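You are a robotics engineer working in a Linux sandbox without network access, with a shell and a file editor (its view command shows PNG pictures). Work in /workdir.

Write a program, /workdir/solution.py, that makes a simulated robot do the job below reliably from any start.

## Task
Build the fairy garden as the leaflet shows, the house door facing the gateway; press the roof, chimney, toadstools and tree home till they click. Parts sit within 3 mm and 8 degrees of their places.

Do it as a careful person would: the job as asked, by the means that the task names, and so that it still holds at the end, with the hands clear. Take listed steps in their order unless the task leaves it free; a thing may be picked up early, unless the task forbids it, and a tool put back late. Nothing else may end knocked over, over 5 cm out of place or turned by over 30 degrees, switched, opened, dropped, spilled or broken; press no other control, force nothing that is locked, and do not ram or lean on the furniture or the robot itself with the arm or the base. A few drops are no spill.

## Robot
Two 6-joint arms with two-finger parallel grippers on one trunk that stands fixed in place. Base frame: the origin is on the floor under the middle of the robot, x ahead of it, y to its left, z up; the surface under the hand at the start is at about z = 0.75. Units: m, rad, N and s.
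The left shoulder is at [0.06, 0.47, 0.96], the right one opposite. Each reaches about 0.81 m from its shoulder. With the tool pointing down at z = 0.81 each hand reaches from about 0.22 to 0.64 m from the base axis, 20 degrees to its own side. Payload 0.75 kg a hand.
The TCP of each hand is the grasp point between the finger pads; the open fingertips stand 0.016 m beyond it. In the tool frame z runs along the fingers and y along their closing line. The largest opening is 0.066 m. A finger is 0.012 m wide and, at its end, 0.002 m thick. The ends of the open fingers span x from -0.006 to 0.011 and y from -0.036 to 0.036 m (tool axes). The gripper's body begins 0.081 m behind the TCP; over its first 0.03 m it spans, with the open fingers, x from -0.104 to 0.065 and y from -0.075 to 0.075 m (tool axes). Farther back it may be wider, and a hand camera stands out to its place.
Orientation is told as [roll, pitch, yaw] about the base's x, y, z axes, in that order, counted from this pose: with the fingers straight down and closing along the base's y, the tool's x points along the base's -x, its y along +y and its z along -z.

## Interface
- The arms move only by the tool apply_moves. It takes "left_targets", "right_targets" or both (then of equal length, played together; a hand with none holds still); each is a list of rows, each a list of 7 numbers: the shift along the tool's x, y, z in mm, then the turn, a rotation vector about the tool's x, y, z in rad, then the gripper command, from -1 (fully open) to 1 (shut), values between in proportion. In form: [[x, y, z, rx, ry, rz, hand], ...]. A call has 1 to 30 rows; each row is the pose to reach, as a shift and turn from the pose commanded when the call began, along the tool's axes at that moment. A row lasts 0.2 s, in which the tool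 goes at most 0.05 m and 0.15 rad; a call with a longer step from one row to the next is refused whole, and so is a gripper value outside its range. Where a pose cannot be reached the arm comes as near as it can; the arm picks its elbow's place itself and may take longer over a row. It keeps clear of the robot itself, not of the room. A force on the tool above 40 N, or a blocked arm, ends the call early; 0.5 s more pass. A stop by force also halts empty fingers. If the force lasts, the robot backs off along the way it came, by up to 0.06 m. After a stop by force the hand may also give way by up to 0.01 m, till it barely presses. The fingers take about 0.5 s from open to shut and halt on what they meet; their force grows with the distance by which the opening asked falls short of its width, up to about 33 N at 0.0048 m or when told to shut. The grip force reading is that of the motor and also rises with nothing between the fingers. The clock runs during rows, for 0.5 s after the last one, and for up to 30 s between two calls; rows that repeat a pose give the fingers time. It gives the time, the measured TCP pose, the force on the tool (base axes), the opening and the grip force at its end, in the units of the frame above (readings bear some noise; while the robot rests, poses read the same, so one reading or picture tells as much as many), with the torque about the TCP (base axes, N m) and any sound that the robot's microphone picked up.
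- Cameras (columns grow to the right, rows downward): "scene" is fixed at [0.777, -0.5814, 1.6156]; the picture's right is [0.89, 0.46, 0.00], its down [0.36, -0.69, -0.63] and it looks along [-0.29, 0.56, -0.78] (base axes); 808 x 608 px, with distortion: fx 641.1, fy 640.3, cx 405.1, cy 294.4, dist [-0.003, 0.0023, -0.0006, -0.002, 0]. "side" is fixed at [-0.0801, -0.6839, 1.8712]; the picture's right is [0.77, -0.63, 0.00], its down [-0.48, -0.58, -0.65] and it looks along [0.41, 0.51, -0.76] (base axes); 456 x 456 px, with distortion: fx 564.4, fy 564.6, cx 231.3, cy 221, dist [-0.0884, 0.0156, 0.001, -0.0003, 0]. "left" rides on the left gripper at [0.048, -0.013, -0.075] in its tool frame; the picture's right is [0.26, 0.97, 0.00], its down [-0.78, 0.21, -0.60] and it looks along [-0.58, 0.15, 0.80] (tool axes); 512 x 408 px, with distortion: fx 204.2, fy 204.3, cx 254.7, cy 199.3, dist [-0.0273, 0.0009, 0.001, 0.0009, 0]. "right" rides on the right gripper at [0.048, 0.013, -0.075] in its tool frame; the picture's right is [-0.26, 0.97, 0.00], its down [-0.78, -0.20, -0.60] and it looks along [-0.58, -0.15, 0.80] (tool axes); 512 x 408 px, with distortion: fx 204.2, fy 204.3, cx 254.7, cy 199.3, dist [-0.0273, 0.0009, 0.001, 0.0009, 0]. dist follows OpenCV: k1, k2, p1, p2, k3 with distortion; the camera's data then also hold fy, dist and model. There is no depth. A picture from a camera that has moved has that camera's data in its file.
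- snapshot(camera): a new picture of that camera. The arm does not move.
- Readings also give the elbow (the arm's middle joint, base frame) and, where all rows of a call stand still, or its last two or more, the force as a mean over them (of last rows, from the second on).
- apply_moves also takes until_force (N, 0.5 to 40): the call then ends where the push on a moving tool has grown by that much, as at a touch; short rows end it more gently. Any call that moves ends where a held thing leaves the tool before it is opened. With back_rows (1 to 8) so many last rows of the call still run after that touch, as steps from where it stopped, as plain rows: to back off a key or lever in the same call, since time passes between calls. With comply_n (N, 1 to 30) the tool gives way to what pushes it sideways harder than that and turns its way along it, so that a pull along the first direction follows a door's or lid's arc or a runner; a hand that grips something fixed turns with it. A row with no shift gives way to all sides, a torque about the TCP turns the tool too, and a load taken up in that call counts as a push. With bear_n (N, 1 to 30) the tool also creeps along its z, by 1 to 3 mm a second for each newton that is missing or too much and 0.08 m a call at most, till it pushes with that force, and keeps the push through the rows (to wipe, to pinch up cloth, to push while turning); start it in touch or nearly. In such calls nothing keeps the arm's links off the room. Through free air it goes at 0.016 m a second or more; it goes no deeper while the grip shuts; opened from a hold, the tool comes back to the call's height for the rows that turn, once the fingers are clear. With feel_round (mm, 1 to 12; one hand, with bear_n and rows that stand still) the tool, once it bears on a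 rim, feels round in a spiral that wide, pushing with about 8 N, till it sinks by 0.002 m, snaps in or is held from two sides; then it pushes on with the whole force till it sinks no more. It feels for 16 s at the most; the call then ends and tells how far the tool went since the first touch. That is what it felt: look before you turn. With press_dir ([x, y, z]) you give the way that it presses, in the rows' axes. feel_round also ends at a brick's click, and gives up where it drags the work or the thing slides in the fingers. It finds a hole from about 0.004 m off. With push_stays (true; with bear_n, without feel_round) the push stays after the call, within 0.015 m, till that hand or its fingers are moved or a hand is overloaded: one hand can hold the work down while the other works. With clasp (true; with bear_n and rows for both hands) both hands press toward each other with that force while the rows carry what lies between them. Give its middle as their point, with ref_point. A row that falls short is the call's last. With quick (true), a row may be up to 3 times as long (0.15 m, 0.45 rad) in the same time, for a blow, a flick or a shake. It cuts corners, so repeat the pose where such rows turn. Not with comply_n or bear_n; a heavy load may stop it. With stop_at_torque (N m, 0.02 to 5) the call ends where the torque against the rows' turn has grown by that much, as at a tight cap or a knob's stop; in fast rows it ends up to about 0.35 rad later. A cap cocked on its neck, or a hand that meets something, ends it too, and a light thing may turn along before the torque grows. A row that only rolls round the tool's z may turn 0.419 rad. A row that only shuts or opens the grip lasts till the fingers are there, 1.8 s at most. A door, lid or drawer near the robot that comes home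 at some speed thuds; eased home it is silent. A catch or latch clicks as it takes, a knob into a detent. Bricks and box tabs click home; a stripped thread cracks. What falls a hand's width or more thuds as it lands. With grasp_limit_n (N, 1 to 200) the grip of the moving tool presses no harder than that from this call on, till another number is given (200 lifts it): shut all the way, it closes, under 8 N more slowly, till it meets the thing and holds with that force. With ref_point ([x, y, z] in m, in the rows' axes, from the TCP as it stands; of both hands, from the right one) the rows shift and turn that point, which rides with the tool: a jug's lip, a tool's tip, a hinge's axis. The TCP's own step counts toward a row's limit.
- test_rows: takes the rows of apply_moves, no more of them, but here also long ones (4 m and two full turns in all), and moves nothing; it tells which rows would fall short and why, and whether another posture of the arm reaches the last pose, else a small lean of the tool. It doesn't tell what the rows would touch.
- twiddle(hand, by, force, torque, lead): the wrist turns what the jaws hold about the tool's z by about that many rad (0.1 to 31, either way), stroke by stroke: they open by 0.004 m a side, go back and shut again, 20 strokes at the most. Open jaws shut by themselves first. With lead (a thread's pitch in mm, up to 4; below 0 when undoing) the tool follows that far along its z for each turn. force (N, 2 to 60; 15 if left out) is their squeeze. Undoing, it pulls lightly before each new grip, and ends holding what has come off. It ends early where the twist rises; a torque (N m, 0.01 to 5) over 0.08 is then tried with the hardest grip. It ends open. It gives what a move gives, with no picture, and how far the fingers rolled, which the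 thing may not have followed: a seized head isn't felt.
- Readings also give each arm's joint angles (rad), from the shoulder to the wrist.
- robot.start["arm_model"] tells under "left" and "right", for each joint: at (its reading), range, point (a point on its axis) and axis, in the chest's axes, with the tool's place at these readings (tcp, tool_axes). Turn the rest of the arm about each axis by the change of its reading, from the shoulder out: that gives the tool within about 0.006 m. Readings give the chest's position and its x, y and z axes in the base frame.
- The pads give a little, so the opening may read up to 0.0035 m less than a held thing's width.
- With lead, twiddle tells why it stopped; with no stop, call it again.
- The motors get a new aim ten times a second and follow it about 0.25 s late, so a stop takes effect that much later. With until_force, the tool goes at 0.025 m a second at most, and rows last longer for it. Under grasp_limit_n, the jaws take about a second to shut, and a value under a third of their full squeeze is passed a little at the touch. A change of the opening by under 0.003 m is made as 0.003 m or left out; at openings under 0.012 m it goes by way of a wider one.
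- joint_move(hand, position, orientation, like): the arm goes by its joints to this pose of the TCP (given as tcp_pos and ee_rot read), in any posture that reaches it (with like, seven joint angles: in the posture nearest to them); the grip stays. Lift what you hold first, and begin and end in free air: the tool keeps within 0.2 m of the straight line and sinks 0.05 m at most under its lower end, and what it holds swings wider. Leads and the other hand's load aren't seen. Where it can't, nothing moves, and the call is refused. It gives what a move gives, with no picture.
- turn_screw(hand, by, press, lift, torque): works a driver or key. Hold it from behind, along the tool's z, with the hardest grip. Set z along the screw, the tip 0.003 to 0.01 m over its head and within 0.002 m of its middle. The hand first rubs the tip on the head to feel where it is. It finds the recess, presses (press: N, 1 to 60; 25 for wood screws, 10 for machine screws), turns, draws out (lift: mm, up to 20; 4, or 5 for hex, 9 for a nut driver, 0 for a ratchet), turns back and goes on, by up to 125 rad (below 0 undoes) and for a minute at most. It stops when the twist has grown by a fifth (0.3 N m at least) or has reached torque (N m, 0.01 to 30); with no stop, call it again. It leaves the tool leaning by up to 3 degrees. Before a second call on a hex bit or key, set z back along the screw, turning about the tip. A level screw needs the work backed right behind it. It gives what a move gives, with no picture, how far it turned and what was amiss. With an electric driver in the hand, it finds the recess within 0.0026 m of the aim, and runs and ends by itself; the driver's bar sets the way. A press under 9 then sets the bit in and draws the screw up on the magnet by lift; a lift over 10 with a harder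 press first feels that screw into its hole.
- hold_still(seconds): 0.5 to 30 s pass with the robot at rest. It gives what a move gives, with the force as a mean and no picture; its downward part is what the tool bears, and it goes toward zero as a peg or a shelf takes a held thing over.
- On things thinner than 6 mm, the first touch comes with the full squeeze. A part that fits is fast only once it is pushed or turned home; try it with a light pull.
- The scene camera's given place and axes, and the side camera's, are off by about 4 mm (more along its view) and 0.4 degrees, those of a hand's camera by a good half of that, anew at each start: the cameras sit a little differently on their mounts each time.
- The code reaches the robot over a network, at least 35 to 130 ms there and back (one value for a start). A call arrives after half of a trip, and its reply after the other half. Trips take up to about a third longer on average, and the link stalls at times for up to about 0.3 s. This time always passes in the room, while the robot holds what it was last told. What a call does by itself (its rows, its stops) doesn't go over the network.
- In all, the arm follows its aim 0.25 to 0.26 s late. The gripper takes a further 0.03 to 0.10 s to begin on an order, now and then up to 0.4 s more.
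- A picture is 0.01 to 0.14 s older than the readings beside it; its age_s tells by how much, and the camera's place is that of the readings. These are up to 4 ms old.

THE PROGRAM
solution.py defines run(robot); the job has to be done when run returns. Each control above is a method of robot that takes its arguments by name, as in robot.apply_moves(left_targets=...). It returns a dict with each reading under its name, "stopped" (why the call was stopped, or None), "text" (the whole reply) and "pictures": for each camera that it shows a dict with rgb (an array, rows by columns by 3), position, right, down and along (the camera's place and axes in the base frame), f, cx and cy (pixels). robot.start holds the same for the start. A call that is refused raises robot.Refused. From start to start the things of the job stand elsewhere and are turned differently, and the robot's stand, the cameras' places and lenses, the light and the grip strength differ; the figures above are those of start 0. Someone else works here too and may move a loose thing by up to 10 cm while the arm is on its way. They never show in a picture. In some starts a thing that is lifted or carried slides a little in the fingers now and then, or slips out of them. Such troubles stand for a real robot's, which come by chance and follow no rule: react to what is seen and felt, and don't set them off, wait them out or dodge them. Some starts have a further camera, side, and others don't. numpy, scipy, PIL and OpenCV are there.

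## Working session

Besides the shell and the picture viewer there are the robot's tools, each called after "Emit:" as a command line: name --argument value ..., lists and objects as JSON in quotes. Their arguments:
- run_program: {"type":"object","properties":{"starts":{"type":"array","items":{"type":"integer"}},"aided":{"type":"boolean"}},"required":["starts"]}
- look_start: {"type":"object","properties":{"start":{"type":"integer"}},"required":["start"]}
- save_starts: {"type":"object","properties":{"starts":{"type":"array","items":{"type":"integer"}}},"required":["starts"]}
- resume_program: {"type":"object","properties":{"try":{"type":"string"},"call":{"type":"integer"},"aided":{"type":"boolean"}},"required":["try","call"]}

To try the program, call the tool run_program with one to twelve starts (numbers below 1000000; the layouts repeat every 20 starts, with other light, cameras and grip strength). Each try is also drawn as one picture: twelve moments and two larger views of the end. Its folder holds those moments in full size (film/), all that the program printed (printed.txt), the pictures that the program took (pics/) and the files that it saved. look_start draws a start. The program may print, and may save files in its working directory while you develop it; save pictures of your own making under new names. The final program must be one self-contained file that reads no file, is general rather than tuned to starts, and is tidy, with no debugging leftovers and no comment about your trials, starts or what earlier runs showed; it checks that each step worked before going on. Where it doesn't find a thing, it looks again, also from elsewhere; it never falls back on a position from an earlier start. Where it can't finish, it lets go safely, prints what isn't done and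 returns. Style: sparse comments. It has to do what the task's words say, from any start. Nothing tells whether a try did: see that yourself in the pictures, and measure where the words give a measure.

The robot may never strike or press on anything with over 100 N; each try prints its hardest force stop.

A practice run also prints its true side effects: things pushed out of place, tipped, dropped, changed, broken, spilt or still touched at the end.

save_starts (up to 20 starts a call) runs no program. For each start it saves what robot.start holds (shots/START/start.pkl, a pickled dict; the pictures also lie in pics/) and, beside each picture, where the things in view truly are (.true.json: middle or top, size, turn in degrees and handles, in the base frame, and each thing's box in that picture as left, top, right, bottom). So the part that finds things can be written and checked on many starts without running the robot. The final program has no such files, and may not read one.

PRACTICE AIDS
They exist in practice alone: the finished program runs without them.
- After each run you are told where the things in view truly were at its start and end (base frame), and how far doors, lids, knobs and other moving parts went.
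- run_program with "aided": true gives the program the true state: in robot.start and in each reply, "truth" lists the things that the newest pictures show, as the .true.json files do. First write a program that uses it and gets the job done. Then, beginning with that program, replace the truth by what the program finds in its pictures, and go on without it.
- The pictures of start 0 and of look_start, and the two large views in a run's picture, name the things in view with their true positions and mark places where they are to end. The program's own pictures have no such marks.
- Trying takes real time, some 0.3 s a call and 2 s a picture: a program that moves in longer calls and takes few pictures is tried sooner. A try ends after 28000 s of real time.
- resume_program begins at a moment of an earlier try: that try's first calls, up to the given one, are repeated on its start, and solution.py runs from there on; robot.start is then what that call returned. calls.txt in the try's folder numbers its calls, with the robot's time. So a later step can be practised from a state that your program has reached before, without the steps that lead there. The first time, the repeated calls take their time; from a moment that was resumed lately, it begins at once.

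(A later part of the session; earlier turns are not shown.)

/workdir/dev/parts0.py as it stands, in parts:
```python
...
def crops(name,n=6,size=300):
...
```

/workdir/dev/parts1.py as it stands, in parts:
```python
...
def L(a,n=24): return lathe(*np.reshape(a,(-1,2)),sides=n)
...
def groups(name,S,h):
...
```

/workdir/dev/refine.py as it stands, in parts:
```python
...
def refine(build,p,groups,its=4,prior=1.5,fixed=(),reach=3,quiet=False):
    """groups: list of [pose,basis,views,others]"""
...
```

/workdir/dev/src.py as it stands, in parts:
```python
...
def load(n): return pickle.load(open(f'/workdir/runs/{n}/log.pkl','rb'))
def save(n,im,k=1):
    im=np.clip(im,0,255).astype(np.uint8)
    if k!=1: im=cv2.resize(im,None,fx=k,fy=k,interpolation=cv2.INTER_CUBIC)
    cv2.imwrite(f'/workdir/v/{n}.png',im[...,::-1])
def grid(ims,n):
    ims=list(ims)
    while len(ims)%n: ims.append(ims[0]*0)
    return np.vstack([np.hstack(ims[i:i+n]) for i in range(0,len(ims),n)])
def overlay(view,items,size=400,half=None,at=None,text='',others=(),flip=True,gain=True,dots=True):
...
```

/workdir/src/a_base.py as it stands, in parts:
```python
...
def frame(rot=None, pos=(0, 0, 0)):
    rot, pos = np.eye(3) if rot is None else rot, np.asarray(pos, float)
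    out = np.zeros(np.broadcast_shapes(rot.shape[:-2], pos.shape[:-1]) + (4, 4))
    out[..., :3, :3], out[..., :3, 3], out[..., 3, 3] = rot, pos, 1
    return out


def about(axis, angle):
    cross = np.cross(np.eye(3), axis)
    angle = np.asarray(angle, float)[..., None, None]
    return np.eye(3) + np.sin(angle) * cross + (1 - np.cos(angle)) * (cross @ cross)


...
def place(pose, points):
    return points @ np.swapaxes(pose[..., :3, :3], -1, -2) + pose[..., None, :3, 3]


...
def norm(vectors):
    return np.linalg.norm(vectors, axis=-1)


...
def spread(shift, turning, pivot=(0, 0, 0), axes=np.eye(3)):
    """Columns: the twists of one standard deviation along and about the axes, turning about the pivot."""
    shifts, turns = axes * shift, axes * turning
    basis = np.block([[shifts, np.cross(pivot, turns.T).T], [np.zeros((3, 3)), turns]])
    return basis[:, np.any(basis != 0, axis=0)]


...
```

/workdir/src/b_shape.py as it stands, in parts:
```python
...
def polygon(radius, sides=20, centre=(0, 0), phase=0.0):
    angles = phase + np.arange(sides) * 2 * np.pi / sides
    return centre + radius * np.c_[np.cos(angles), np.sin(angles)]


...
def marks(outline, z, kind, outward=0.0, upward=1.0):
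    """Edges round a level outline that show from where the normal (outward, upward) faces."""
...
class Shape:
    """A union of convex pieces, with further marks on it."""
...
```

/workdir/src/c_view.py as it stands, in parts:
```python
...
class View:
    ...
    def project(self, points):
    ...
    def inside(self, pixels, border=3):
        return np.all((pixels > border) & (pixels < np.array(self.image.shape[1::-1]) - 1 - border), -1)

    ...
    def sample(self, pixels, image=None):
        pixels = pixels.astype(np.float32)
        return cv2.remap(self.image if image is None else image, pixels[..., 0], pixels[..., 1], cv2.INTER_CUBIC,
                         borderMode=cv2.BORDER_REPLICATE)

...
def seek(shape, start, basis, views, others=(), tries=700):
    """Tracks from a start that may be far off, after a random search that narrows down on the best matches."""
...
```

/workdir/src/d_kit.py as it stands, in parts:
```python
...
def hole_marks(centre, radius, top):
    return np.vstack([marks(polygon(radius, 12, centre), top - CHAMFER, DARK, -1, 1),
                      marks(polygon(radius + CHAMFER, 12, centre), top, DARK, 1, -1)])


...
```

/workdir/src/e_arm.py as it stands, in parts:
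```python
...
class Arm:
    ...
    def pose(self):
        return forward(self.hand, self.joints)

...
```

```bash
cd /workdir; cat dev/parts0.py dev/parts1.py; cat solution.py; cat lib0.py; ls shots/0 shots/0/pics; cat shots/0/pics/*scene.true.json | head -c 3500
```

```text
from src import *
from cal1 import FakeRobot
def views(run,cal):
    st,log=load(run); ex=pickle.load(open(f'/workdir/runs/{cal}/extra.pkl','rb')); st2,_=load(cal); truth=st.get('truth')
    for i,e in enumerate(log):
        if e['name']=='snapshot' and e['k']['camera'] in HANDS:
            h=e['k']['camera']; a=Arm(FakeRobot(st2),h); a.flaws=ex['flaws'][h]; p=e['r']['pictures'][h]; q=solve(h,camera_pose(p)@inverse(a.mount))
            if e['last'][h+'_joint angles'][5]<0.2 or np.isnan(q).any(): continue
            v=View(p,a.camera(q)); v.w=e['last'][h+'_width']; v.tool=forward(h,q+a.error(q)); v.truth=e['r']['truth']; v.tag=e['tag']; v.q=q; v.h=h; v.id=(run,i); yield v
W=[*views('005_start0','007_start0'),*views('006_start0','007_start0'),*views('007_start1','007_start1')]
def crops(name,n=6,size=300):
    C=[]
    for v in W:
        for t in v.truth:
            if t['name']==name:
                c=np.array(t['centre']); uv=v.project(c); d=norm(c-v.pose[:3,3])
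                if v.inside(uv,25) and d<0.2: C.append((d,v,uv,max(t['size'])*0.75/((c-v.pose[:3,3])@v.pose[:3,2])*204))
    C.sort(key=lambda c:c[0]); C=C[::max(1,len(C)//n)][:n]
    return [overlay(v,[],size,h*1.15,uv,f'{name} {v.id}') for d,v,uv,h in C]+[np.zeros((size,size,3),np.uint8)]*(n-len(C))
if __name__=='__main__':
    save('a',grid(sum([crops(n) for n in sys.argv[1:]],[]),6))
from parts0 import *
from refine import refine
def fingers(v):
    F=Shape([np.vstack([box(x,y,(z,)) for z,x,y in((15,(-3,8.5),(0.3,2)),(-10,(-9.5,13),(1.8,14.5)),(-48,(-19,26),(3.6,25)),(-72,(-20,24),(4,28)))])])
    return [(F,v.tool@frame(np.diag([1.,s,1]),(0,s*v.w/2,0))) for s in(1,-1)]
for v in W: v.screens=fingers(v)
def L(a,n=24): return lathe(*np.reshape(a,(-1,2)),sides=n)
def picket(x,w,t,z0,z1,z2): return np.vstack([box((x-w,x+w),(-t,t),(z0,z1)),box((x,),(-t,t),(z2,))])
M={
'pot house':(lambda p:Shape([L([p['a'][0],0,*p['a'],*p['b']]),L([p['c'][0],p['b'][1],*p['d'],*p['e']])],[hole_marks((0,0),p['h'][0],p['e'][1]+p['h'][1])]),dict(a=[32,11],b=[31,12],c=[28],d=[21.7,53],e=[20.5,54],h=[3.8,0.5]),54),
'house roof':(lambda p:Shape([L([3.3,0,3.5,p['a'][1]]),L([*p['a'],*p['b'],*p['c']])],[hole_marks((0,0),p['h'][0],p['c'][1]+p['h'][1])]),dict(a=[29,7],b=[29,15],c=[7,37],h=[3.2,0.5]),37),
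'little flower pot':(lambda p:Shape([L([p['a'][0],0,*p['b']]),L([p['c'][0],p['b'][1],*p['d']])]),dict(a=[10.5],b=[14,22],c=[16],d=[16,28]),38),
'red toadstool cap':(lambda p:Shape([L([p['a'][0],0,*p['b'],*p['c'],*p['d'],*p['e']])]),dict(a=[20],b=[20,7],c=[16,13],d=[10,18],e=[3,20]),21),
'orange toadstool cap':(lambda p:Shape([L([p['a'][0],0,*p['b'],*p['c'],*p['d'],*p['e']])]),dict(a=[15],b=[15,7],c=[12,11],d=[7.5,14.5],e=[2.3,16]),17),
'round stepping stone':(lambda p:Shape([L([p['a'][0],0,*p['a']])]),dict(a=[12,16.5]),17),
'square stepping stone':(lambda p:Shape([lathe((p['a'][0],0),p['a'],sides=4,phase=np.pi/4)]),dict(a=[15.55,16.5]),17),
'three-sided stepping stone':(lambda p:Shape([lathe((p['a'][0],0),p['a'],sides=3,phase=np.pi/2)]),dict(a=[16.4,16.5]),17),
'chimney':(lambda p:Shape([L([2,0,p['a'][0],1.5,*p['a']],12),L([p['b'][0],p['a'][1],*p['b']],16),L([p['c'][0],p['b'][1],*p['c']],16)]),dict(a=[3,7],b=[6.2,22],c=[7.5,27]),27),
'tall stalk':(lambda p:Shape([L([2.5,0,p['a'][0],1.5,*p['a']],12),L([p['b'][0],p['a'][1],*p['c']],16),L([p['d'][0],p['c'][1],p['d'][0],p['d'][1]-1.2,1.6,p['d'][1]],12)]),dict(a=[3.5,8],b=[7.5],c=[7.5,48],d=[2.5,54]),54),
'short stalk':(lambda p:Shape([L([2.5,0,p['a'][0],1.5,*p['a']],12),L([p['b'][0],p['a'][1],*p['c']],16),L([p['d'][0],p['c'][1],p['d'][0],p['d'][1]-1.2,1.6,p['d'][1]],12)]),dict(a=[3.5,8],b=[7.5],c=[7.5,31],d=[2.5,37]),37),
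'fence panel':(lambda p:Shape([picket(x*p['a'][0],p['a'][1],p['a'][2],p['r'][0],*p['t']) for x in(-1.5,-.5,.5,1.5)]+[box((-p['w'][0],p['w'][0]),(-p['w'][1],p['w'][1]),z) for z in(p['r'][:2],p['r'][2:])]),dict(a=[14,4,2.5],t=[32,36],r=[8,12,24,28],w=[25,3]),36),
'garden gateway':(lambda p:Shape([box((x-p['a'][0],x+p['a'][0]),(-p['a'][1],p['a'][1]),(p['a'][2],p['b'][2])) for x in(-25,25)]+[box((-p['b'][0],p['b'][0]),(-p['b'][1],p['b'][1]),p['b'][2:])]),dict(a=[4,4,8],b=[34,4,58,72]),72)}
def groups(name,S,h):
    G={}
    for v in W:
        for t in v.truth:
            if t['name']==name:
                c=np.array(t['centre']); d=norm(c-v.pose[:3,3])
                if v.inside(v.project(c),15) and d<0.27 and t['foot_top_z'][0]<0.765: G.setdefault((v.id[0],*t['centre'],t['yaw'],t['tilt']),[]).append(v)
    out=[]
    for (run,x,y,z,yaw,tilt),vs in G.items():
        best=None; lying=tilt>60
        for k in (range(8) if lying else range(4) if tilt>5 else range(2) if 'three' in name else [0]):
            R=about(Z,np.radians(yaw)+k*(np.pi/4 if lying else np.pi/2 if tilt>5 else np.pi))@about(Y,np.radians(tilt)); P=frame(R,np.array([x,y,z])-R[:,2]*h/2000)
            if 'three' in name: P=shifted(P,-R[:,1]*0.004)
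            B=spread(np.array([.003,.003,.0007]),np.array([0.003,0.003,0.6 if lying else 0.05]) if not 5<tilt<60 else 0.5,R[:,2]*h/2000); f=seek(S,P,B,vs)
            if best is None or f.score>best.score: best=f
        R=best.pose[:3,:3]; out.append([best.pose,spread(np.array([.002,.002,.002]),np.array([0.003,0.003,0.05]) if not 5<tilt<60 else 0.1,R[:,2]*h/2000),vs,()])
        out[-1].append((run,x,y,z,h))
        if 0: print('  lying yaw',yaw,'axis heading',np.degrees(heading(R[:,2])).round(),round(best.score,2))
    return out
if __name__=='__main__':
    ims=[]; PP={}
    for name in M:
        if len(sys.argv)>1 and not any(a in name for a in sys.argv[1:]): continue
        build,p,h=M[name]; G=groups(name,build({k:np.array(v,float) for k,v in p.items()}),h); print(name,[len(g[2]) for g in G])
        p,F=refine(build,p,[g[:4] for g in G],5,prior=1.0,quiet=True); print('  ',*[f'{g[4][0][-1]}{g[2][0].h[0]} {g[4][1:3]} {f.score:.2f} {((place(f.pose,Z*h/2000)[0]-g[4][1:4])*1000).round(1)}' for g,f in zip(G,F) if len(g[2])>1]); PP[name]=p; S=build(p)
        C=sorted([(norm(v.pose[:3,3]-f.pose[:3,3]),i,v,f) for g,f in zip(G,F) for i,v in enumerate(g[2])],key=lambda c:c[:2])
        ims+=[overlay(v,[(S,f.pose)],300,text=name) for d,i,v,f in C[:3:2]]
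    pickle.dump(PP,open('dims.pkl','wb')); save('a',grid(ims,6))
import sys; sys.path.insert(0,'/workdir/dev')
from rec import *
def run(robot):
    R=Rec(robot)
    try: main(R)
    finally: R.dump()
def main(R):
    arms={h:Arm(R,h) for h in HANDS}; T0=list(R.truth)
    for h in HANDS: arms[h].swing(home(h))
    rng=np.random.default_rng(0); out=[]; R.extra['ctl']=out
    for h in HANDS:
        a=arms[h]; EE=[]
        for k in range(10):
            while True:
                p=np.array([0.38,0,0.87])+rng.uniform(-1,1,3)*[0.08,0.08,0]; M=pointing(p,heading(p-SHOULDER[h])+rng.uniform(-1,1),rng.uniform(0,0.9))
                if okq(solve(h,M)): break
            R.tag='ctl'; a.swing(shifted(M,[0,0,0.05])); E=[]; held=frame(pos=[0,0,0.02]); P=M@held
            for dz in (0.015,0.008,0.004,0.003,0.002,-0.003,-0.009):
                G=shifted(P,[0,0,dz]); w=a.way.copy(); q=a.q
                if dz==0.015: a.go(G@inverse(held),step=0.012)
                else: a.nudge(held,G)
                E.append(gap(G,a.pose@held)*1000); out.append((h,k,dz,w,a.way.copy(),q,a.q,E[-1]))
            EE.append(E); a.go(shifted(M,[0,0,0.05]))
        print(h); print(np.sqrt(np.mean(np.square(EE),0)).round(1).T); a.swing(home(h))
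import pickle, json, numpy as np, cv2
def load(i): return pickle.load(open(f'/workdir/shots/{i}/start.pkl','rb'))
def truth(i):
    out={}
    import glob
    for f in glob.glob(f'/workdir/shots/{i}/pics/*.true.json'):
        for t in json.load(open(f))['things']:
            out[(t['name'],tuple(t['centre']))]=t
    return list(out.values())
def save(n,im,k=1):
    if k!=1: im=cv2.resize(im,None,fx=k,fy=k,interpolation=cv2.INTER_CUBIC)
    cv2.imwrite(f'/workdir/v/{n}.png',im[...,::-1])
shots/0:
pics
start.pkl

shots/0/pics:
000_left.json
000_left.png
000_left.true.json
000_right.json
000_right.png
000_right.true.json
000_scene.json
000_scene.png
000_scene.true.json
000_side.json
000_side.png
000_side.true.json
{"time_s": 0.0, "things": [{"name": "garden saucer", "centre": [0.539, 0.013, 0.767], "size": [0.254, 0.254, 0.035], "yaw": -94.0, "tilt": 0, "foot_top_z": [0.75, 0.785], "box": [365, 254, 521, 381]}, {"name": "pot house", "centre": [0.506, -0.404, 0.777], "size": [0.064, 0.064, 0.054], "yaw": -88.0, "tilt": 0, "foot_top_z": [0.75, 0.804], "box": [260, 513, 310, 565]}, {"name": "round stepping stone", "centre": [0.436, -0.342, 0.758], "size": [0.024, 0.024, 0.017], "yaw": 97.0, "tilt": 0, "foot_top_z": [0.75, 0.767], "box": [258, 465, 277, 486]}, {"name": "square stepping stone", "centre": [0.556, -0.168, 0.758], "size": [0.022, 0.022, 0.017], "yaw": -123.0, "tilt": 0, "foot_top_z": [0.75, 0.767], "box": [391, 400, 412, 423]}, {"name": "three-sided stepping stone", "centre": [0.507, -0.161, 0.758], "size": [0.028, 0.025, 0.017], "yaw": 79.0, "tilt": 0, "foot_top_z": [0.75, 0.767], "box": [368, 388, 388, 408]}, {"name": "little flower pot", "centre": [0.708, -0.285, 0.769], "size": [0.032, 0.032, 0.038], "yaw": 154.0, "tilt": 0, "foot_top_z": [0.75, 0.788], "box":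 [452, 511, 477, 537]}, {"name": "fence panel", "centre": [0.422, 0.335, 0.78], "size": [0.05, 0.006, 0.036], "yaw": -93.0, "tilt": 0, "foot_top_z": [0.762, 0.798], "box": [450, 162, 465, 188]}, {"name": "fence panel", "centre": [0.467, 0.333, 0.78], "size": [0.05, 0.006, 0.036], "yaw": -93.0, "tilt": 0, "foot_top_z": [0.762, 0.798], "box": [471, 169, 486, 195]}, {"name": "fence panel", "centre": [0.512, 0.331, 0.78], "size": [0.05, 0.006, 0.036], "yaw": -93.0, "tilt": 0, "foot_top_z": [0.762, 0.798], "box": [493, 177, 507, 203]}, {"name": "garden gateway", "centre": [0.557, 0.329, 0.798], "size": [0.068, 0.008, 0.072], "yaw": -93.0, "tilt": 0, "foot_top_z": [0.762, 0.834], "box": [513, 166, 534, 213]}, {"name": "house roof", "centre": [0.426, -0.239, 0.768], "size": [0.058, 0.058, 0.037], "yaw": 21.0, "tilt": 0, "foot_top_z": [0.75, 0.787], "box": [282, 395, 321, 432]}, {"name": "chimney", "centre": [0.354, 0.378, 0.756], "size": [0.015, 0.015, 0.027], "yaw": 162.0, "tilt": 84, "foot_top_z": [0.746, 0.767], "box": [429, 158, 438, 169]}, {"name": "tall stalk", "centre": [0.626, 0.196, 0.757], "size": [0.015, 0.015, 0.054], "yaw": 53.0, "tilt": 90, "foot_top_z": [0.75, 0.765], "box": [516, 259, 544, 274]}, {"name": "red toadstool cap", "centre": [0.358, -0.066, 0.76], "size": [0.04, 0.04, 0.021], "yaw": -125.0, "tilt": 0, "foot_top_z": [0.75, 0.771], "box": [312, 304, 337, 328]}, {"name": "short stalk", "centre": [0.628, 0.397, 0.757], "size": [0.015, 0.015, 0.037], "yaw": -4.0, "tilt": 90, "foot_top_z": [0.75, 0.765], "box": [557, 192, 575, 203]}, {"name": "orange toadstool cap", "centre": [0.268, -0.263, 0.759], "size": [0.03, 0.03, 0.017], "yaw": -140.0, "tilt": 0, "foot_top_z": [0.75, 0.767], "box": [197, 376, 218, 396]}]}
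```

View /workdir/start0/pics/000_scene.png

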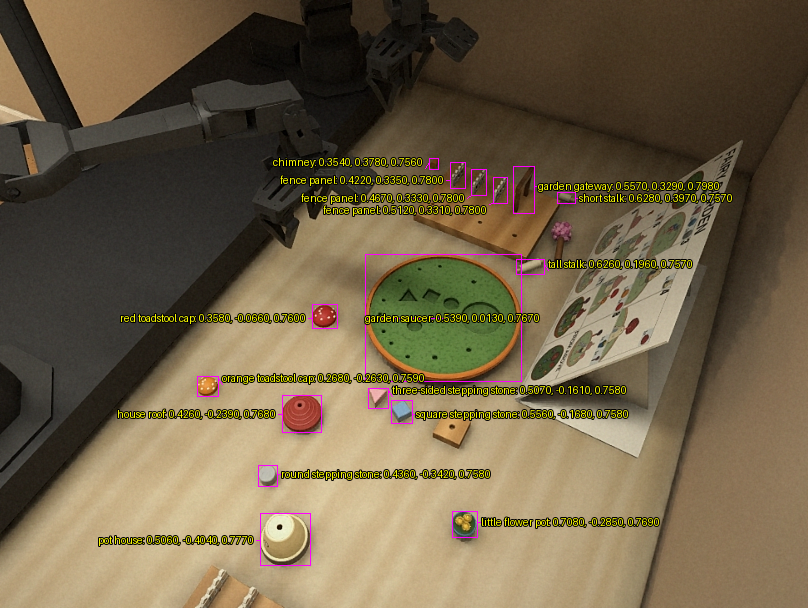

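```bash
cd /workdir/dev; cat > t.py <<'E'
from parts0 import *
def crops_at(c,half,runs,n=6,size=330,dmax=0.25):
    C=[]
    for v in W:
        if v.id[0] in runs:
            uv=v.project(c); d=norm(c-v.pose[:3,3])
            if v.inside(uv,25) and d<dmax: C.append((d,v,uv,half/((c-v.pose[:3,3])@v.pose[:3,2])*204))
    C.sort(key=lambda c:c[0]); print(len(C),[round(c[0],2) for c in C]); C=C[:n]
    return [overlay(v,[],size,h,uv,f'{v.id}') for d,v,uv,h in C]+[np.zeros((size,size,3),np.uint8)]*(n-len(C))
save('a',grid(crops_at(np.array([0.655,0.28,0.765]),0.06,('005_start0','006_start0'),n=5)+crops('pot house',5,330)+crops('little flower pot',5,330),5))
E
python t.py; cat refine.py
```

```text
5 [np.float64(0.12), np.float64(0.13), np.float64(0.15), np.float64(0.18), np.float64(0.23)]
from src import *
from scipy.spatial import cKDTree
def dense(v,S,pose):
    eye=place(inverse(pose),v.pose[:3,3])[0]; P,al,out,kind,outer=S.outline(eye,0.6/v.focal[0],1500); P=place(pose,P); uv=v.project(P)
    t=unit(v.project(P+al@pose[:3,:3].T*1e-5)-uv); n=t[:,::-1]*(1,-1); n*=np.sign(np.sum((v.project(P+out@pose[:3,:3].T*1e-5)-uv)*n,1))[:,None]
    return uv,n
def dist(E,N,uv,n):
    k=cKDTree(np.c_[uv,n*4]).query(np.c_[E,N*4])[1]; return np.sum((uv[k]-E)*n[k],1)
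def refine(build,p,groups,its=4,prior=1.5,fixed=(),reach=3,quiet=False):
    """groups: list of [pose,basis,views,others]"""
    p={k:np.atleast_1d(np.array(v,float)) for k,v in p.items()}
    keys=[(k,i) for k in p for i in range(len(p[k])) if k not in fixed and (k,i) not in fixed]; tot=np.zeros(len(keys))
    for it in range(its):
        S=build(p); Sk=[]
        for k,i in keys:
            q={a:b.copy() for a,b in p.items()}; q[k][i]+=0.15; Sk.append(build(q))
        H=np.eye(len(keys))/prior**2; b=-tot/prior**2; R=[]; fits=[]
        for pose0,basis,views,others in groups:
            f=track(S,pose0,basis,views,others,reach=reach); fits.append(f); x=np.linalg.lstsq(basis,gap(pose0,f.pose),rcond=None)[0]; rows=[]
            for v in views:
                px,n,flow,kind,outer=v.outline(S,f.pose,others)
                if len(px)<4: continue
                off,st=v.edges(px,n,kind,3); pull=st**2/(st+0.1)*np.exp(-0.5*(off/1.1)**2); k=pull.argmax(1); r=np.arange(len(k)); w=pull[r,k]/(pull[r,k]+0.08); o=off[r,k]
                d0=dist(px,n,*dense(v,S,f.pose)); J=np.array([dist(px,n,*dense(v,s,f.pose))-d0 for s in Sk]).T/0.15
                mo=np.einsum('nj,njk->nk',n,flow); lim=norm(flow[:,0,:3])*0.001*2.5; J=np.where(np.abs(J)<lim[:,None],J,0)
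                rows.append(np.c_[J,mo@basis,o]*np.sqrt(w*4*min(1,6/len(px)**0.6))[:,None]); R.append(o[w>0.5])
            if not rows: continue
            A=np.vstack(rows); m=len(keys); G=A.T@A; B=G[m:-1,m:-1]+np.eye(len(x)); C=G[:m,m:-1]@np.linalg.inv(B)
            H+=G[:m,:m]-C@G[m:-1,:m]; b+=G[:m,-1]-C@(G[m:-1,-1]-x)
        d=np.linalg.solve(H,b); tot+=d
        for (k,i),e in zip(keys,d): p[k][i]+=e
        if not quiet: print('rms',np.concatenate(R).std().round(3),'score',np.mean([f.score for f in fits]).round(3),'step',np.abs(d).max().round(2))
    sd=np.sqrt(np.diag(np.linalg.inv(H)))
    print('; '.join(k+' '+' '.join('%.2f'%p[k][i]+('?' if (k,i) in keys and sd[keys.index((k,i))]>0.4 else '') for i in range(len(p[k]))) for k in p))
    return p,fits
```

View /workdir/v/a.png

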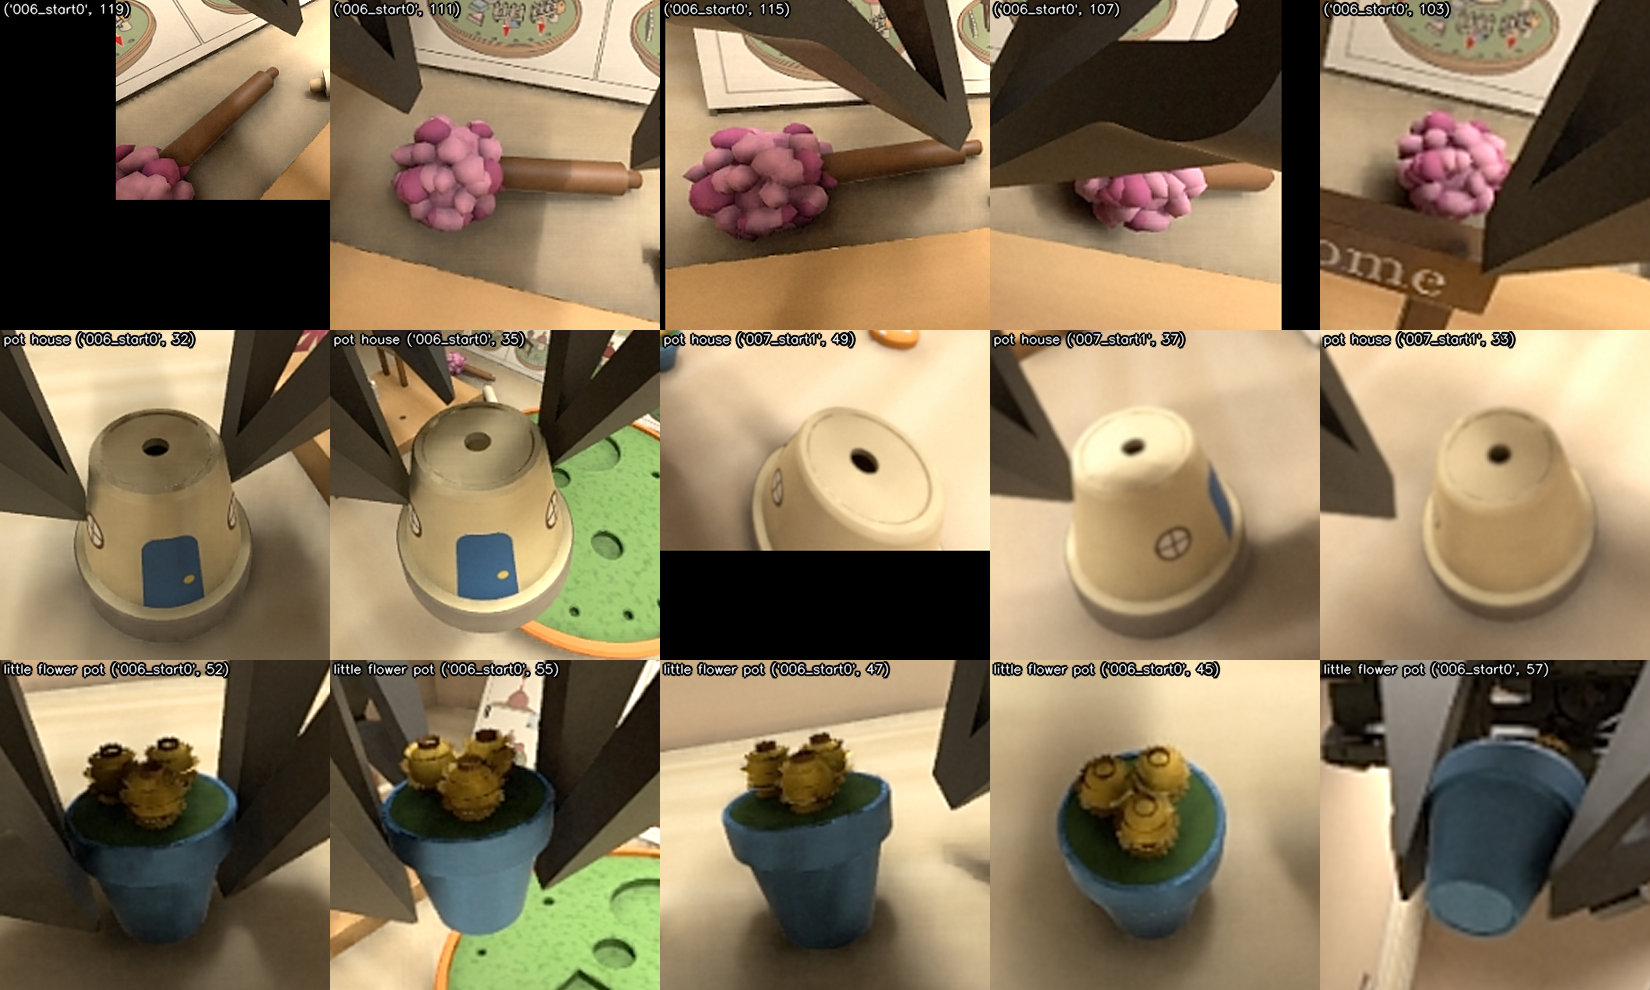

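```bash
cd /workdir/dev; cat > t.py <<'E'
from parts1 import *
vs=[v for v in W if v.id in [('006_start0',k) for k in (119,111,115,107)]]
def tree(p): return Shape([L([2.5,0,p['a'][0],1.2,*p['a']],12),L([p['b'][0],p['a'][1],p['c'][0],56],16),L(np.c_[p['d'][0]*np.sin(np.linspace(0.3,np.pi-0.3,7)),p['d'][1]-p['e'][0]*np.cos(np.linspace(0.3,np.pi-0.3,7))],14)])
p=dict(a=[3.4,7],b=[5.5],c=[6],d=[18,70],e=[18]); S=tree({k:np.array(v,float) for k,v in p.items()})
best=None
for yaw in np.radians([60,80,100,120]):
  for dx in (-0.01,0,0.01):
    R=about(Z,yaw)@about(Y,np.radians(80)); P=frame(R,np.array([0.655+dx,0.275,0.764])-R[:,2]*0.045)
    f=seek(S,P,spread(np.array([.008,.008,.001]),np.array([0.02,0.02,0.2]),R[:,2]*0.045),vs)
    if best is None or f.score>best.score: best=f
print(best.score,best.pose)
R=best.pose[:3,:3]
p,F=refine(tree,p,[[best.pose,spread(np.array([.002,.002,.002]),np.array([0.05,0.05,0.05]),R[:,2]*0.045),vs,()]],6,prior=1.5)
print(F[0].pose[:3,3]*1000,np.degrees(np.arccos(F[0].pose[2,2])))
ims=[overlay(v,[(tree(p),F[0].pose)],400) for v in vs]
def house(p): return Shape([L([p['a'][0],0,*p['a'],*p['b']],32),L([p['c'][0],p['b'][1],*p['d'],*p['e'],*p['f']],32)],[hole_marks((0,0),p['h'][0],p['f'][1]+p['h'][1])])
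p=dict(a=[32,10],b=[30.5,12],c=[27.6],d=[21.2,51],e=[20.3,53.3],f=[19,54],h=[3.8,1.0])
G=groups('pot house',house({k:np.array(v,float) for k,v in p.items()}),54)
p,F=refine(house,p,[g[:4] for g in G],6,prior=1.0); print([round(f.score,2) for f in F])
C=sorted([(norm(v.pose[:3,3]-f.pose[:3,3]),i,v,f) for g,f in zip(G,F) for i,v in enumerate(g[2])],key=lambda c:c[:2])
ims+=[overlay(v,[(house(p),f.pose)],400) for d,i,v,f in C[:8]]
save('a',grid(ims,4))
E
python t.py
```

```text
0.5901542712328117 [[-0.03 -0.97 -0.24  0.66]
 [ 0.14 -0.24  0.96  0.23]
 [-0.99 -0.01  0.14  0.76]
 [ 0.    0.    0.    1.  ]]
rms 0.938 score 0.577 step 0.95
rms 0.941 score 0.593 step 0.68
rms 0.959 score 0.601 step 0.46
rms 0.932 score 0.613 step 0.76
rms 0.924 score 0.623 step 0.23
rms 0.904 score 0.619 step 0.14
a 3.37 8.62; b 6.48; c 5.71; d 18.86 73.23; e 18.24
[665.77 224.49 755.86] 79.75906228193374
rms 0.991 score 0.567 step 0.92
rms 0.965 score 0.547 step 0.87
rms 0.839 score 0.584 step 0.44
rms 0.773 score 0.602 step 0.36
rms 0.742 score 0.622 step 0.31
rms 0.695 score 0.63 step 0.39
a 31.78 9.70?; b 30.44 14.62; c 27.55; d 19.29 51.01?; e 19.39 53.01; f 18.68 53.81; h 3.83 1.48
[np.float64(0.75), np.float64(0.73), np.float64(0.41)]
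```

View /workdir/v/a.png

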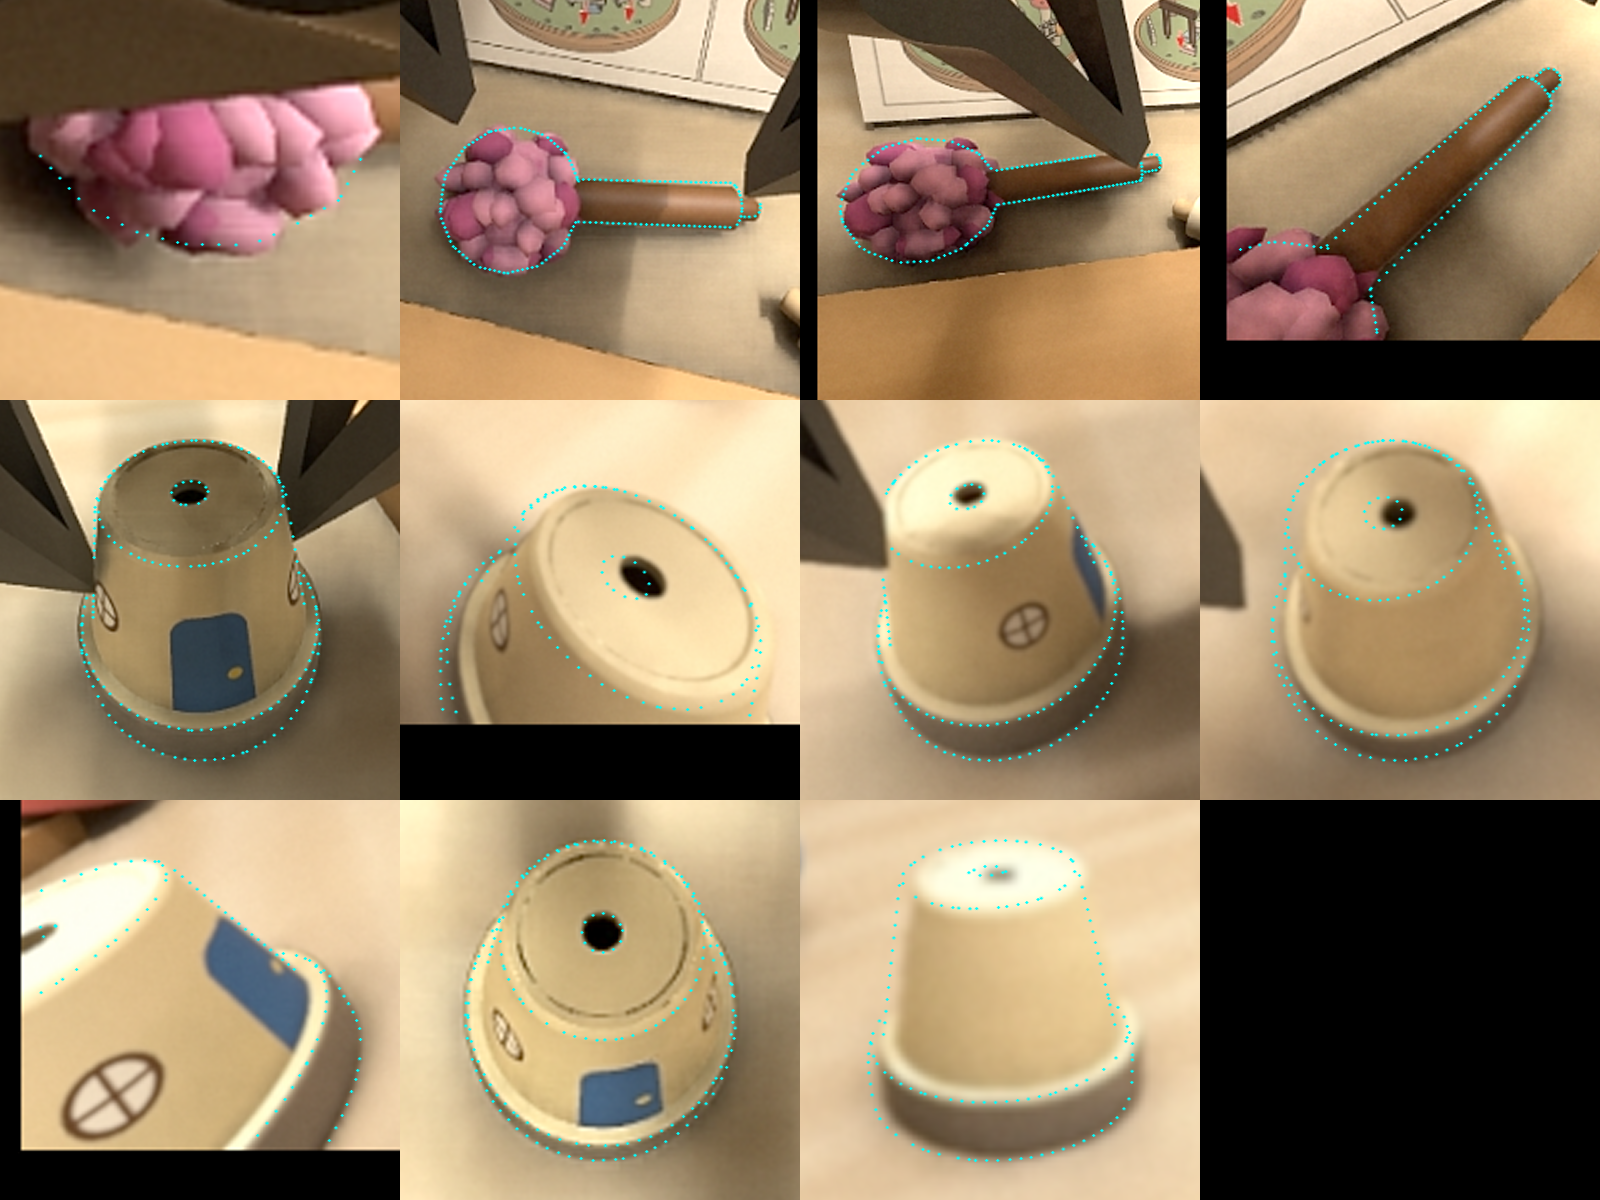

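```bash
cd /workdir/dev; cat > t.py <<'E'
from parts1 import *
def house(p): return Shape([L([p['a'][0],0,*p['a'],*p['b']],32),L([p['c'][0],p['b'][1],*p['d'],*p['f']],32)],[marks(polygon(p['h'][0],14),p['f'][1],DARK)])
p=dict(a=[32,11],b=[30.8,13],c=[27.6],d=[20.8,52],f=[19,54],h=[3.8])
S=house({k:np.array(v,float) for k,v in p.items()})
G=groups('pot house',S,54); H=[]
for g in G:
    for v in g[2]:
        B=spread(np.array([.004,.004,.003]),np.array([0.008,0.008,0]),Z*0.027); f=seek(S,g[0],B,[v]); H.append([f.pose,B,[v],()])
H.sort(key=lambda g:norm(g[2][0].pose[:3,3]-g[0][:3,3]))
p,F=refine(house,p,H,8,prior=1.0,fixed=[('a',0),('f',1)]); print([round(f.score,2) for f in F])
ims=[overlay(g[2][0],[(house(p),f.pose)],330) for g,f in zip(H,F)][:10]
un=[]
for g,f in list(zip(H,F))[:8]:
    v=g[2][0]; a=np.radians(np.arange(-180,180,0.44))[None]; z=np.arange(54,10,-0.3)[:,None]; r=np.interp(z,[p['b'][1],p['d'][1]],[p['c'][0],p['d'][0]])
    P=np.stack([r*np.sin(a),-r*np.cos(a),z+0*a],-1)*MM; un.append(np.clip(v.sample(v.project(place(f.pose,P))),0,255)[:,:819])
U=grid(un,2); A=grid(ims,5); save('a',np.vstack([A[:,:U.shape[1]],U]))
E
python t.py
```

```text
rms 0.752 score 0.611 step 0.91
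rms 0.643 score 0.643 step 0.52
rms 0.589 score 0.653 step 0.27
rms 0.574 score 0.656 step 0.2
rms 0.585 score 0.655 step 0.28
rms 0.569 score 0.656 step 0.44
rms 0.563 score 0.656 step 0.08
rms 0.598 score 0.65 step 0.15
a 32.00 9.52?; b 31.13 14.66; c 27.82; d 19.56 52.15; f 18.80 54.00; h 3.51
[np.float64(0.74), np.float64(0.42), np.float64(0.62), np.float64(0.72), np.float64(0.64), np.float64(0.72), np.float64(0.69)]
```

View /workdir/v/a.png

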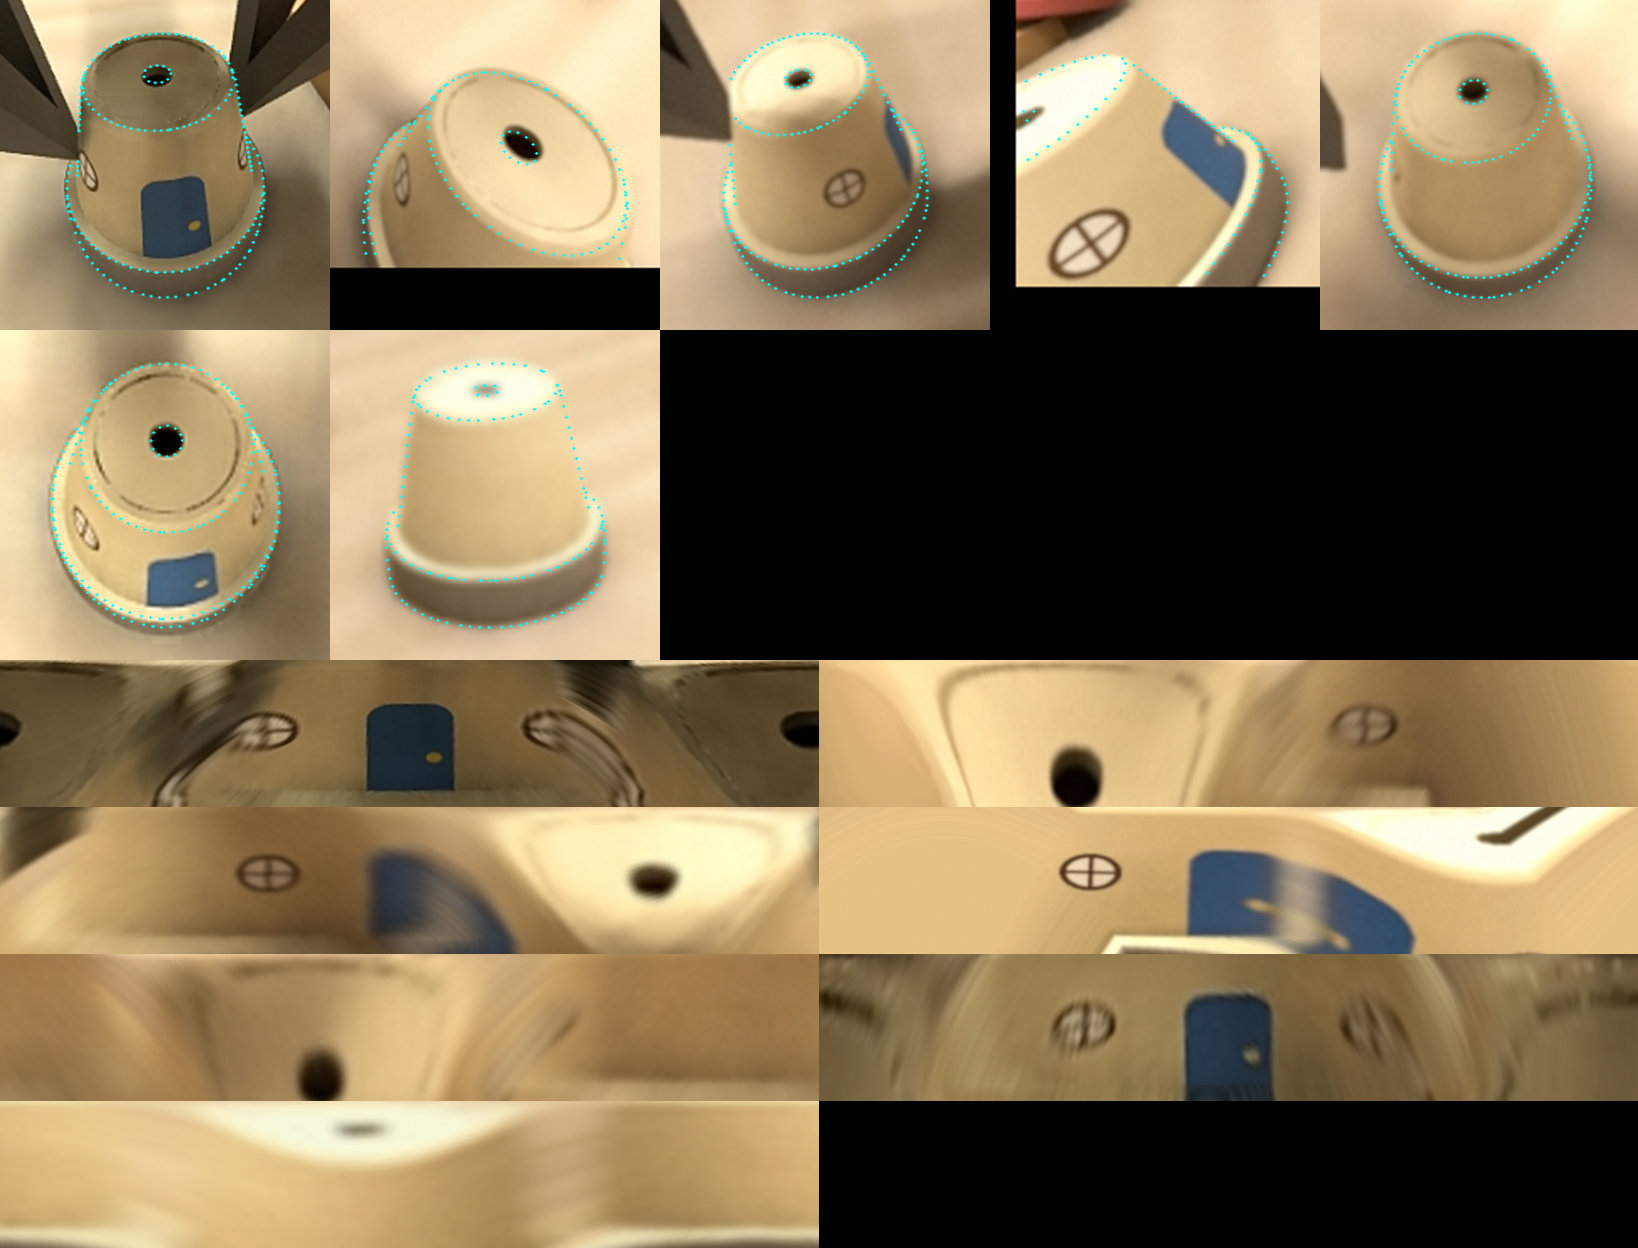

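```bash
cd /workdir/dev; python -c "
import pickle,numpy as np
s=pickle.load(open('/workdir/shots/0/start.pkl','rb'))
for h in ('left','right'):
    print(h,[ (j['range']) for j in s['arm_model'][h]['joints']] if 'joints' in s['arm_model'][h] else s['arm_model'][h])
print(s.keys())
print(pickle.load(open('dims.pkl','rb')))
"; grep -n -i "rim\|drag" ex2.py ex.py | head; python - <<'E'
from src import *
st,log=load('006_start0')
for i,e in enumerate(log):
    if e['name']=='apply_moves' and ('drag' in e['tag'] or 'rim' in e['tag']):
        r=e['r']; print(i,e['tag'],[r[h+'_tcp_pos'] for h in HANDS],[r[h+'_width'] for h in HANDS],[r[h+'_wrist_force'] for h in HANDS])
print(set(e['tag'] for e in log))
print(log[5]['r']['text'])
E
```

```text
left {'at': [0.7189, 0.17331, 0.0, 1.45403, -0.00017, 1.53694, 0.71419], 'range': [[-3.05433, 3.05433], [-1.81514, 1.22173], [0.0, 0.0], [0.03491, 3.10669], [-3.05433, 3.05433], [-1.8326, 2.19911], [-3.05433, 3.05433]], 'point': [[0.06, 0.47, -0.048], [0.06, 0.47, 0.0], [0.06, 0.47, 0.0], [0.1431, 0.3973, 0.2852], [0.2934, 0.2658, 0.2739], [0.3685, 0.2001, 0.2683], [0.3667, 0.2016, 0.1636]], 'axis': [[0.0, 0.0, -1.0], [0.6585, 0.7526, 0.0], [0.0, 0.0, 0.0], [0.6585, 0.7526, 0.0], [-0.7514, 0.6575, 0.0565], [0.6585, 0.7526, 0.0002], [0.0168, -0.015, 0.9997]], 'slides': [False, False, False, False, False, False, False], 'tcp': [0.3652, 0.2031, 0.0686], 'tool_axes': [[-0.9999, 0.0038, 0.0161], [0.004, 0.9999, 0.015], [-0.016, 0.015, -0.9998]]}
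right {'at': [0.95644, 0.52308, 0.0, 1.12905, 0.00087, 1.51442, 0.94963], 'range': [[-3.05433, 3.05433], [-1.81514, 1.22173], [0.0, 0.0], [0.03491, 3.10669], [-3.05433, 3.05433], [-1.8326, 2.19911], [-3.05433, 3.05433]], 'point': [[0.06, -0.47, -0.0481], [0.06, -0.47, 0.0], [0.06, -0.47, 0.0], [0.1761, -0.3054, 0.2302], [0.291, -0.1425, 0.2139], [0.3485, -0.0611, 0.2058], [0.3469, -0.0631, 0.1011]], 'axis': [[0.0, 0.0, 1.0], [-0.8172, 0.5764, 0.0], [0.0, 0.0, 0.0], [-0.8172, 0.5764, 0.0], [0.5745, 0.8145, -0.0811], [-0.8171, 0.5765, 0.0009], [-0.015, -0.0198, -0.9997]], 'slides': [False, False, False, False, False, False, False], 'tcp': [0.3455, -0.065, 0.0061], 'tool_axes': [[-0.9999, -0.0059, 0.0143], [-0.0062, 0.9998, -0.0197], [-0.0142, -0.0198, -0.9997]]}
dict_keys(['stopped', 'text', 'clock', 'left_tcp_pos', 'left_ee_rot', 'left_wrist_force', 'left_moment', 'left_width', 'left_grasp_force', 'left_joint angles', 'left_elbow', 'right_tcp_pos', 'right_ee_rot', 'right_wrist_force', 'right_moment', 'right_width', 'right_grasp_force', 'right_joint angles', 'right_elbow', 'chest position', 'chest axes', 'pictures', 'arm_model'])
{'pot house': {'a': array([31.305263  , 11.29733737]), 'b': array([30.84188097, 14.32097489]), 'c': array([27.53615411]), 'd': array([20.74823685, 52.33326874]), 'e': array([20.03103885, 53.49178814]), 'h': array([3.13471551, 1.58357474])}, 'house roof': {'a': array([28.60157071,  6.90579024]), 'b': array([29.02310182, 15.66291677]), 'c': array([ 8.05668957, 36.59024385]), 'h': array([3.6109307, 1.0234268])}, 'little flower pot': {'a': array([9.11315422]), 'b': array([14.45943303, 20.62140953]), 'c': array([15.98863767]), 'd': array([15.31188194, 27.18998399])}, 'red toadstool cap': {'a': array([19.69187349]), 'b': array([20.0010808 ,  7.08521081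]), 'c': array([16.94291296, 13.27283257]), 'd': array([10.69239655, 17.57871443]), 'e': array([ 3.04233602, 20.03215141])}, 'orange toadstool cap': {'a': array([14.86018471]), 'b': array([14.80568634,  6.74806181]), 'c': array([12.08901472, 10.82845811]), 'd': array([ 8.11944634, 14.91412148]), 'e': array([ 2.30060587, 16.00060587])}, 'round stepping stone': {'a': array([11.93963444, 15.79169557])}, 'square stepping stone': {'a': array([15.38237378, 15.27045616])}, 'three-sided stepping stone': {'a': array([16.37835298, 15.40830255])}, 'chimney': {'a': array([2.33356872, 7.84106845]), 'b': array([ 5.86938045, 21.66193566]), 'c': array([ 7.36642867, 26.71786402])}, 'tall stalk': {'a': array([3.47212012, 8.55957695]), 'b': array([7.49548684]), 'c': array([ 7.39181951, 48.87508916]), 'd': array([ 2.92496276, 54.63820292])}, 'short stalk': {'a': array([3.18353296, 8.33291196]), 'b': array([6.96546307]), 'c': array([ 7.18386551, 30.5794593 ]), 'd': array([ 1.78455401, 36.29108506])}, 'fence panel': {'a': array([13.62114405,  3.88478   ,  2.24171545]), 't': array([32.48899152, 36.49525433]), 'r': array([ 7.03692679, 11.83890251, 25.65594365, 27.49678739]), 'w': array([24.73173713,  2.88007036])}, 'garden gateway': {'a': array([3.89822429, 3.49098407, 8.33259507]), 'b': array([33.62911609,  3.87524349, 58.78908256, 71.95246175])}}
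{'', 'little flower pot', 'orange toadstool cap', 'pot house', 'three-sided stepping stone', 'push', 'left', 'saucer'}
taken
```

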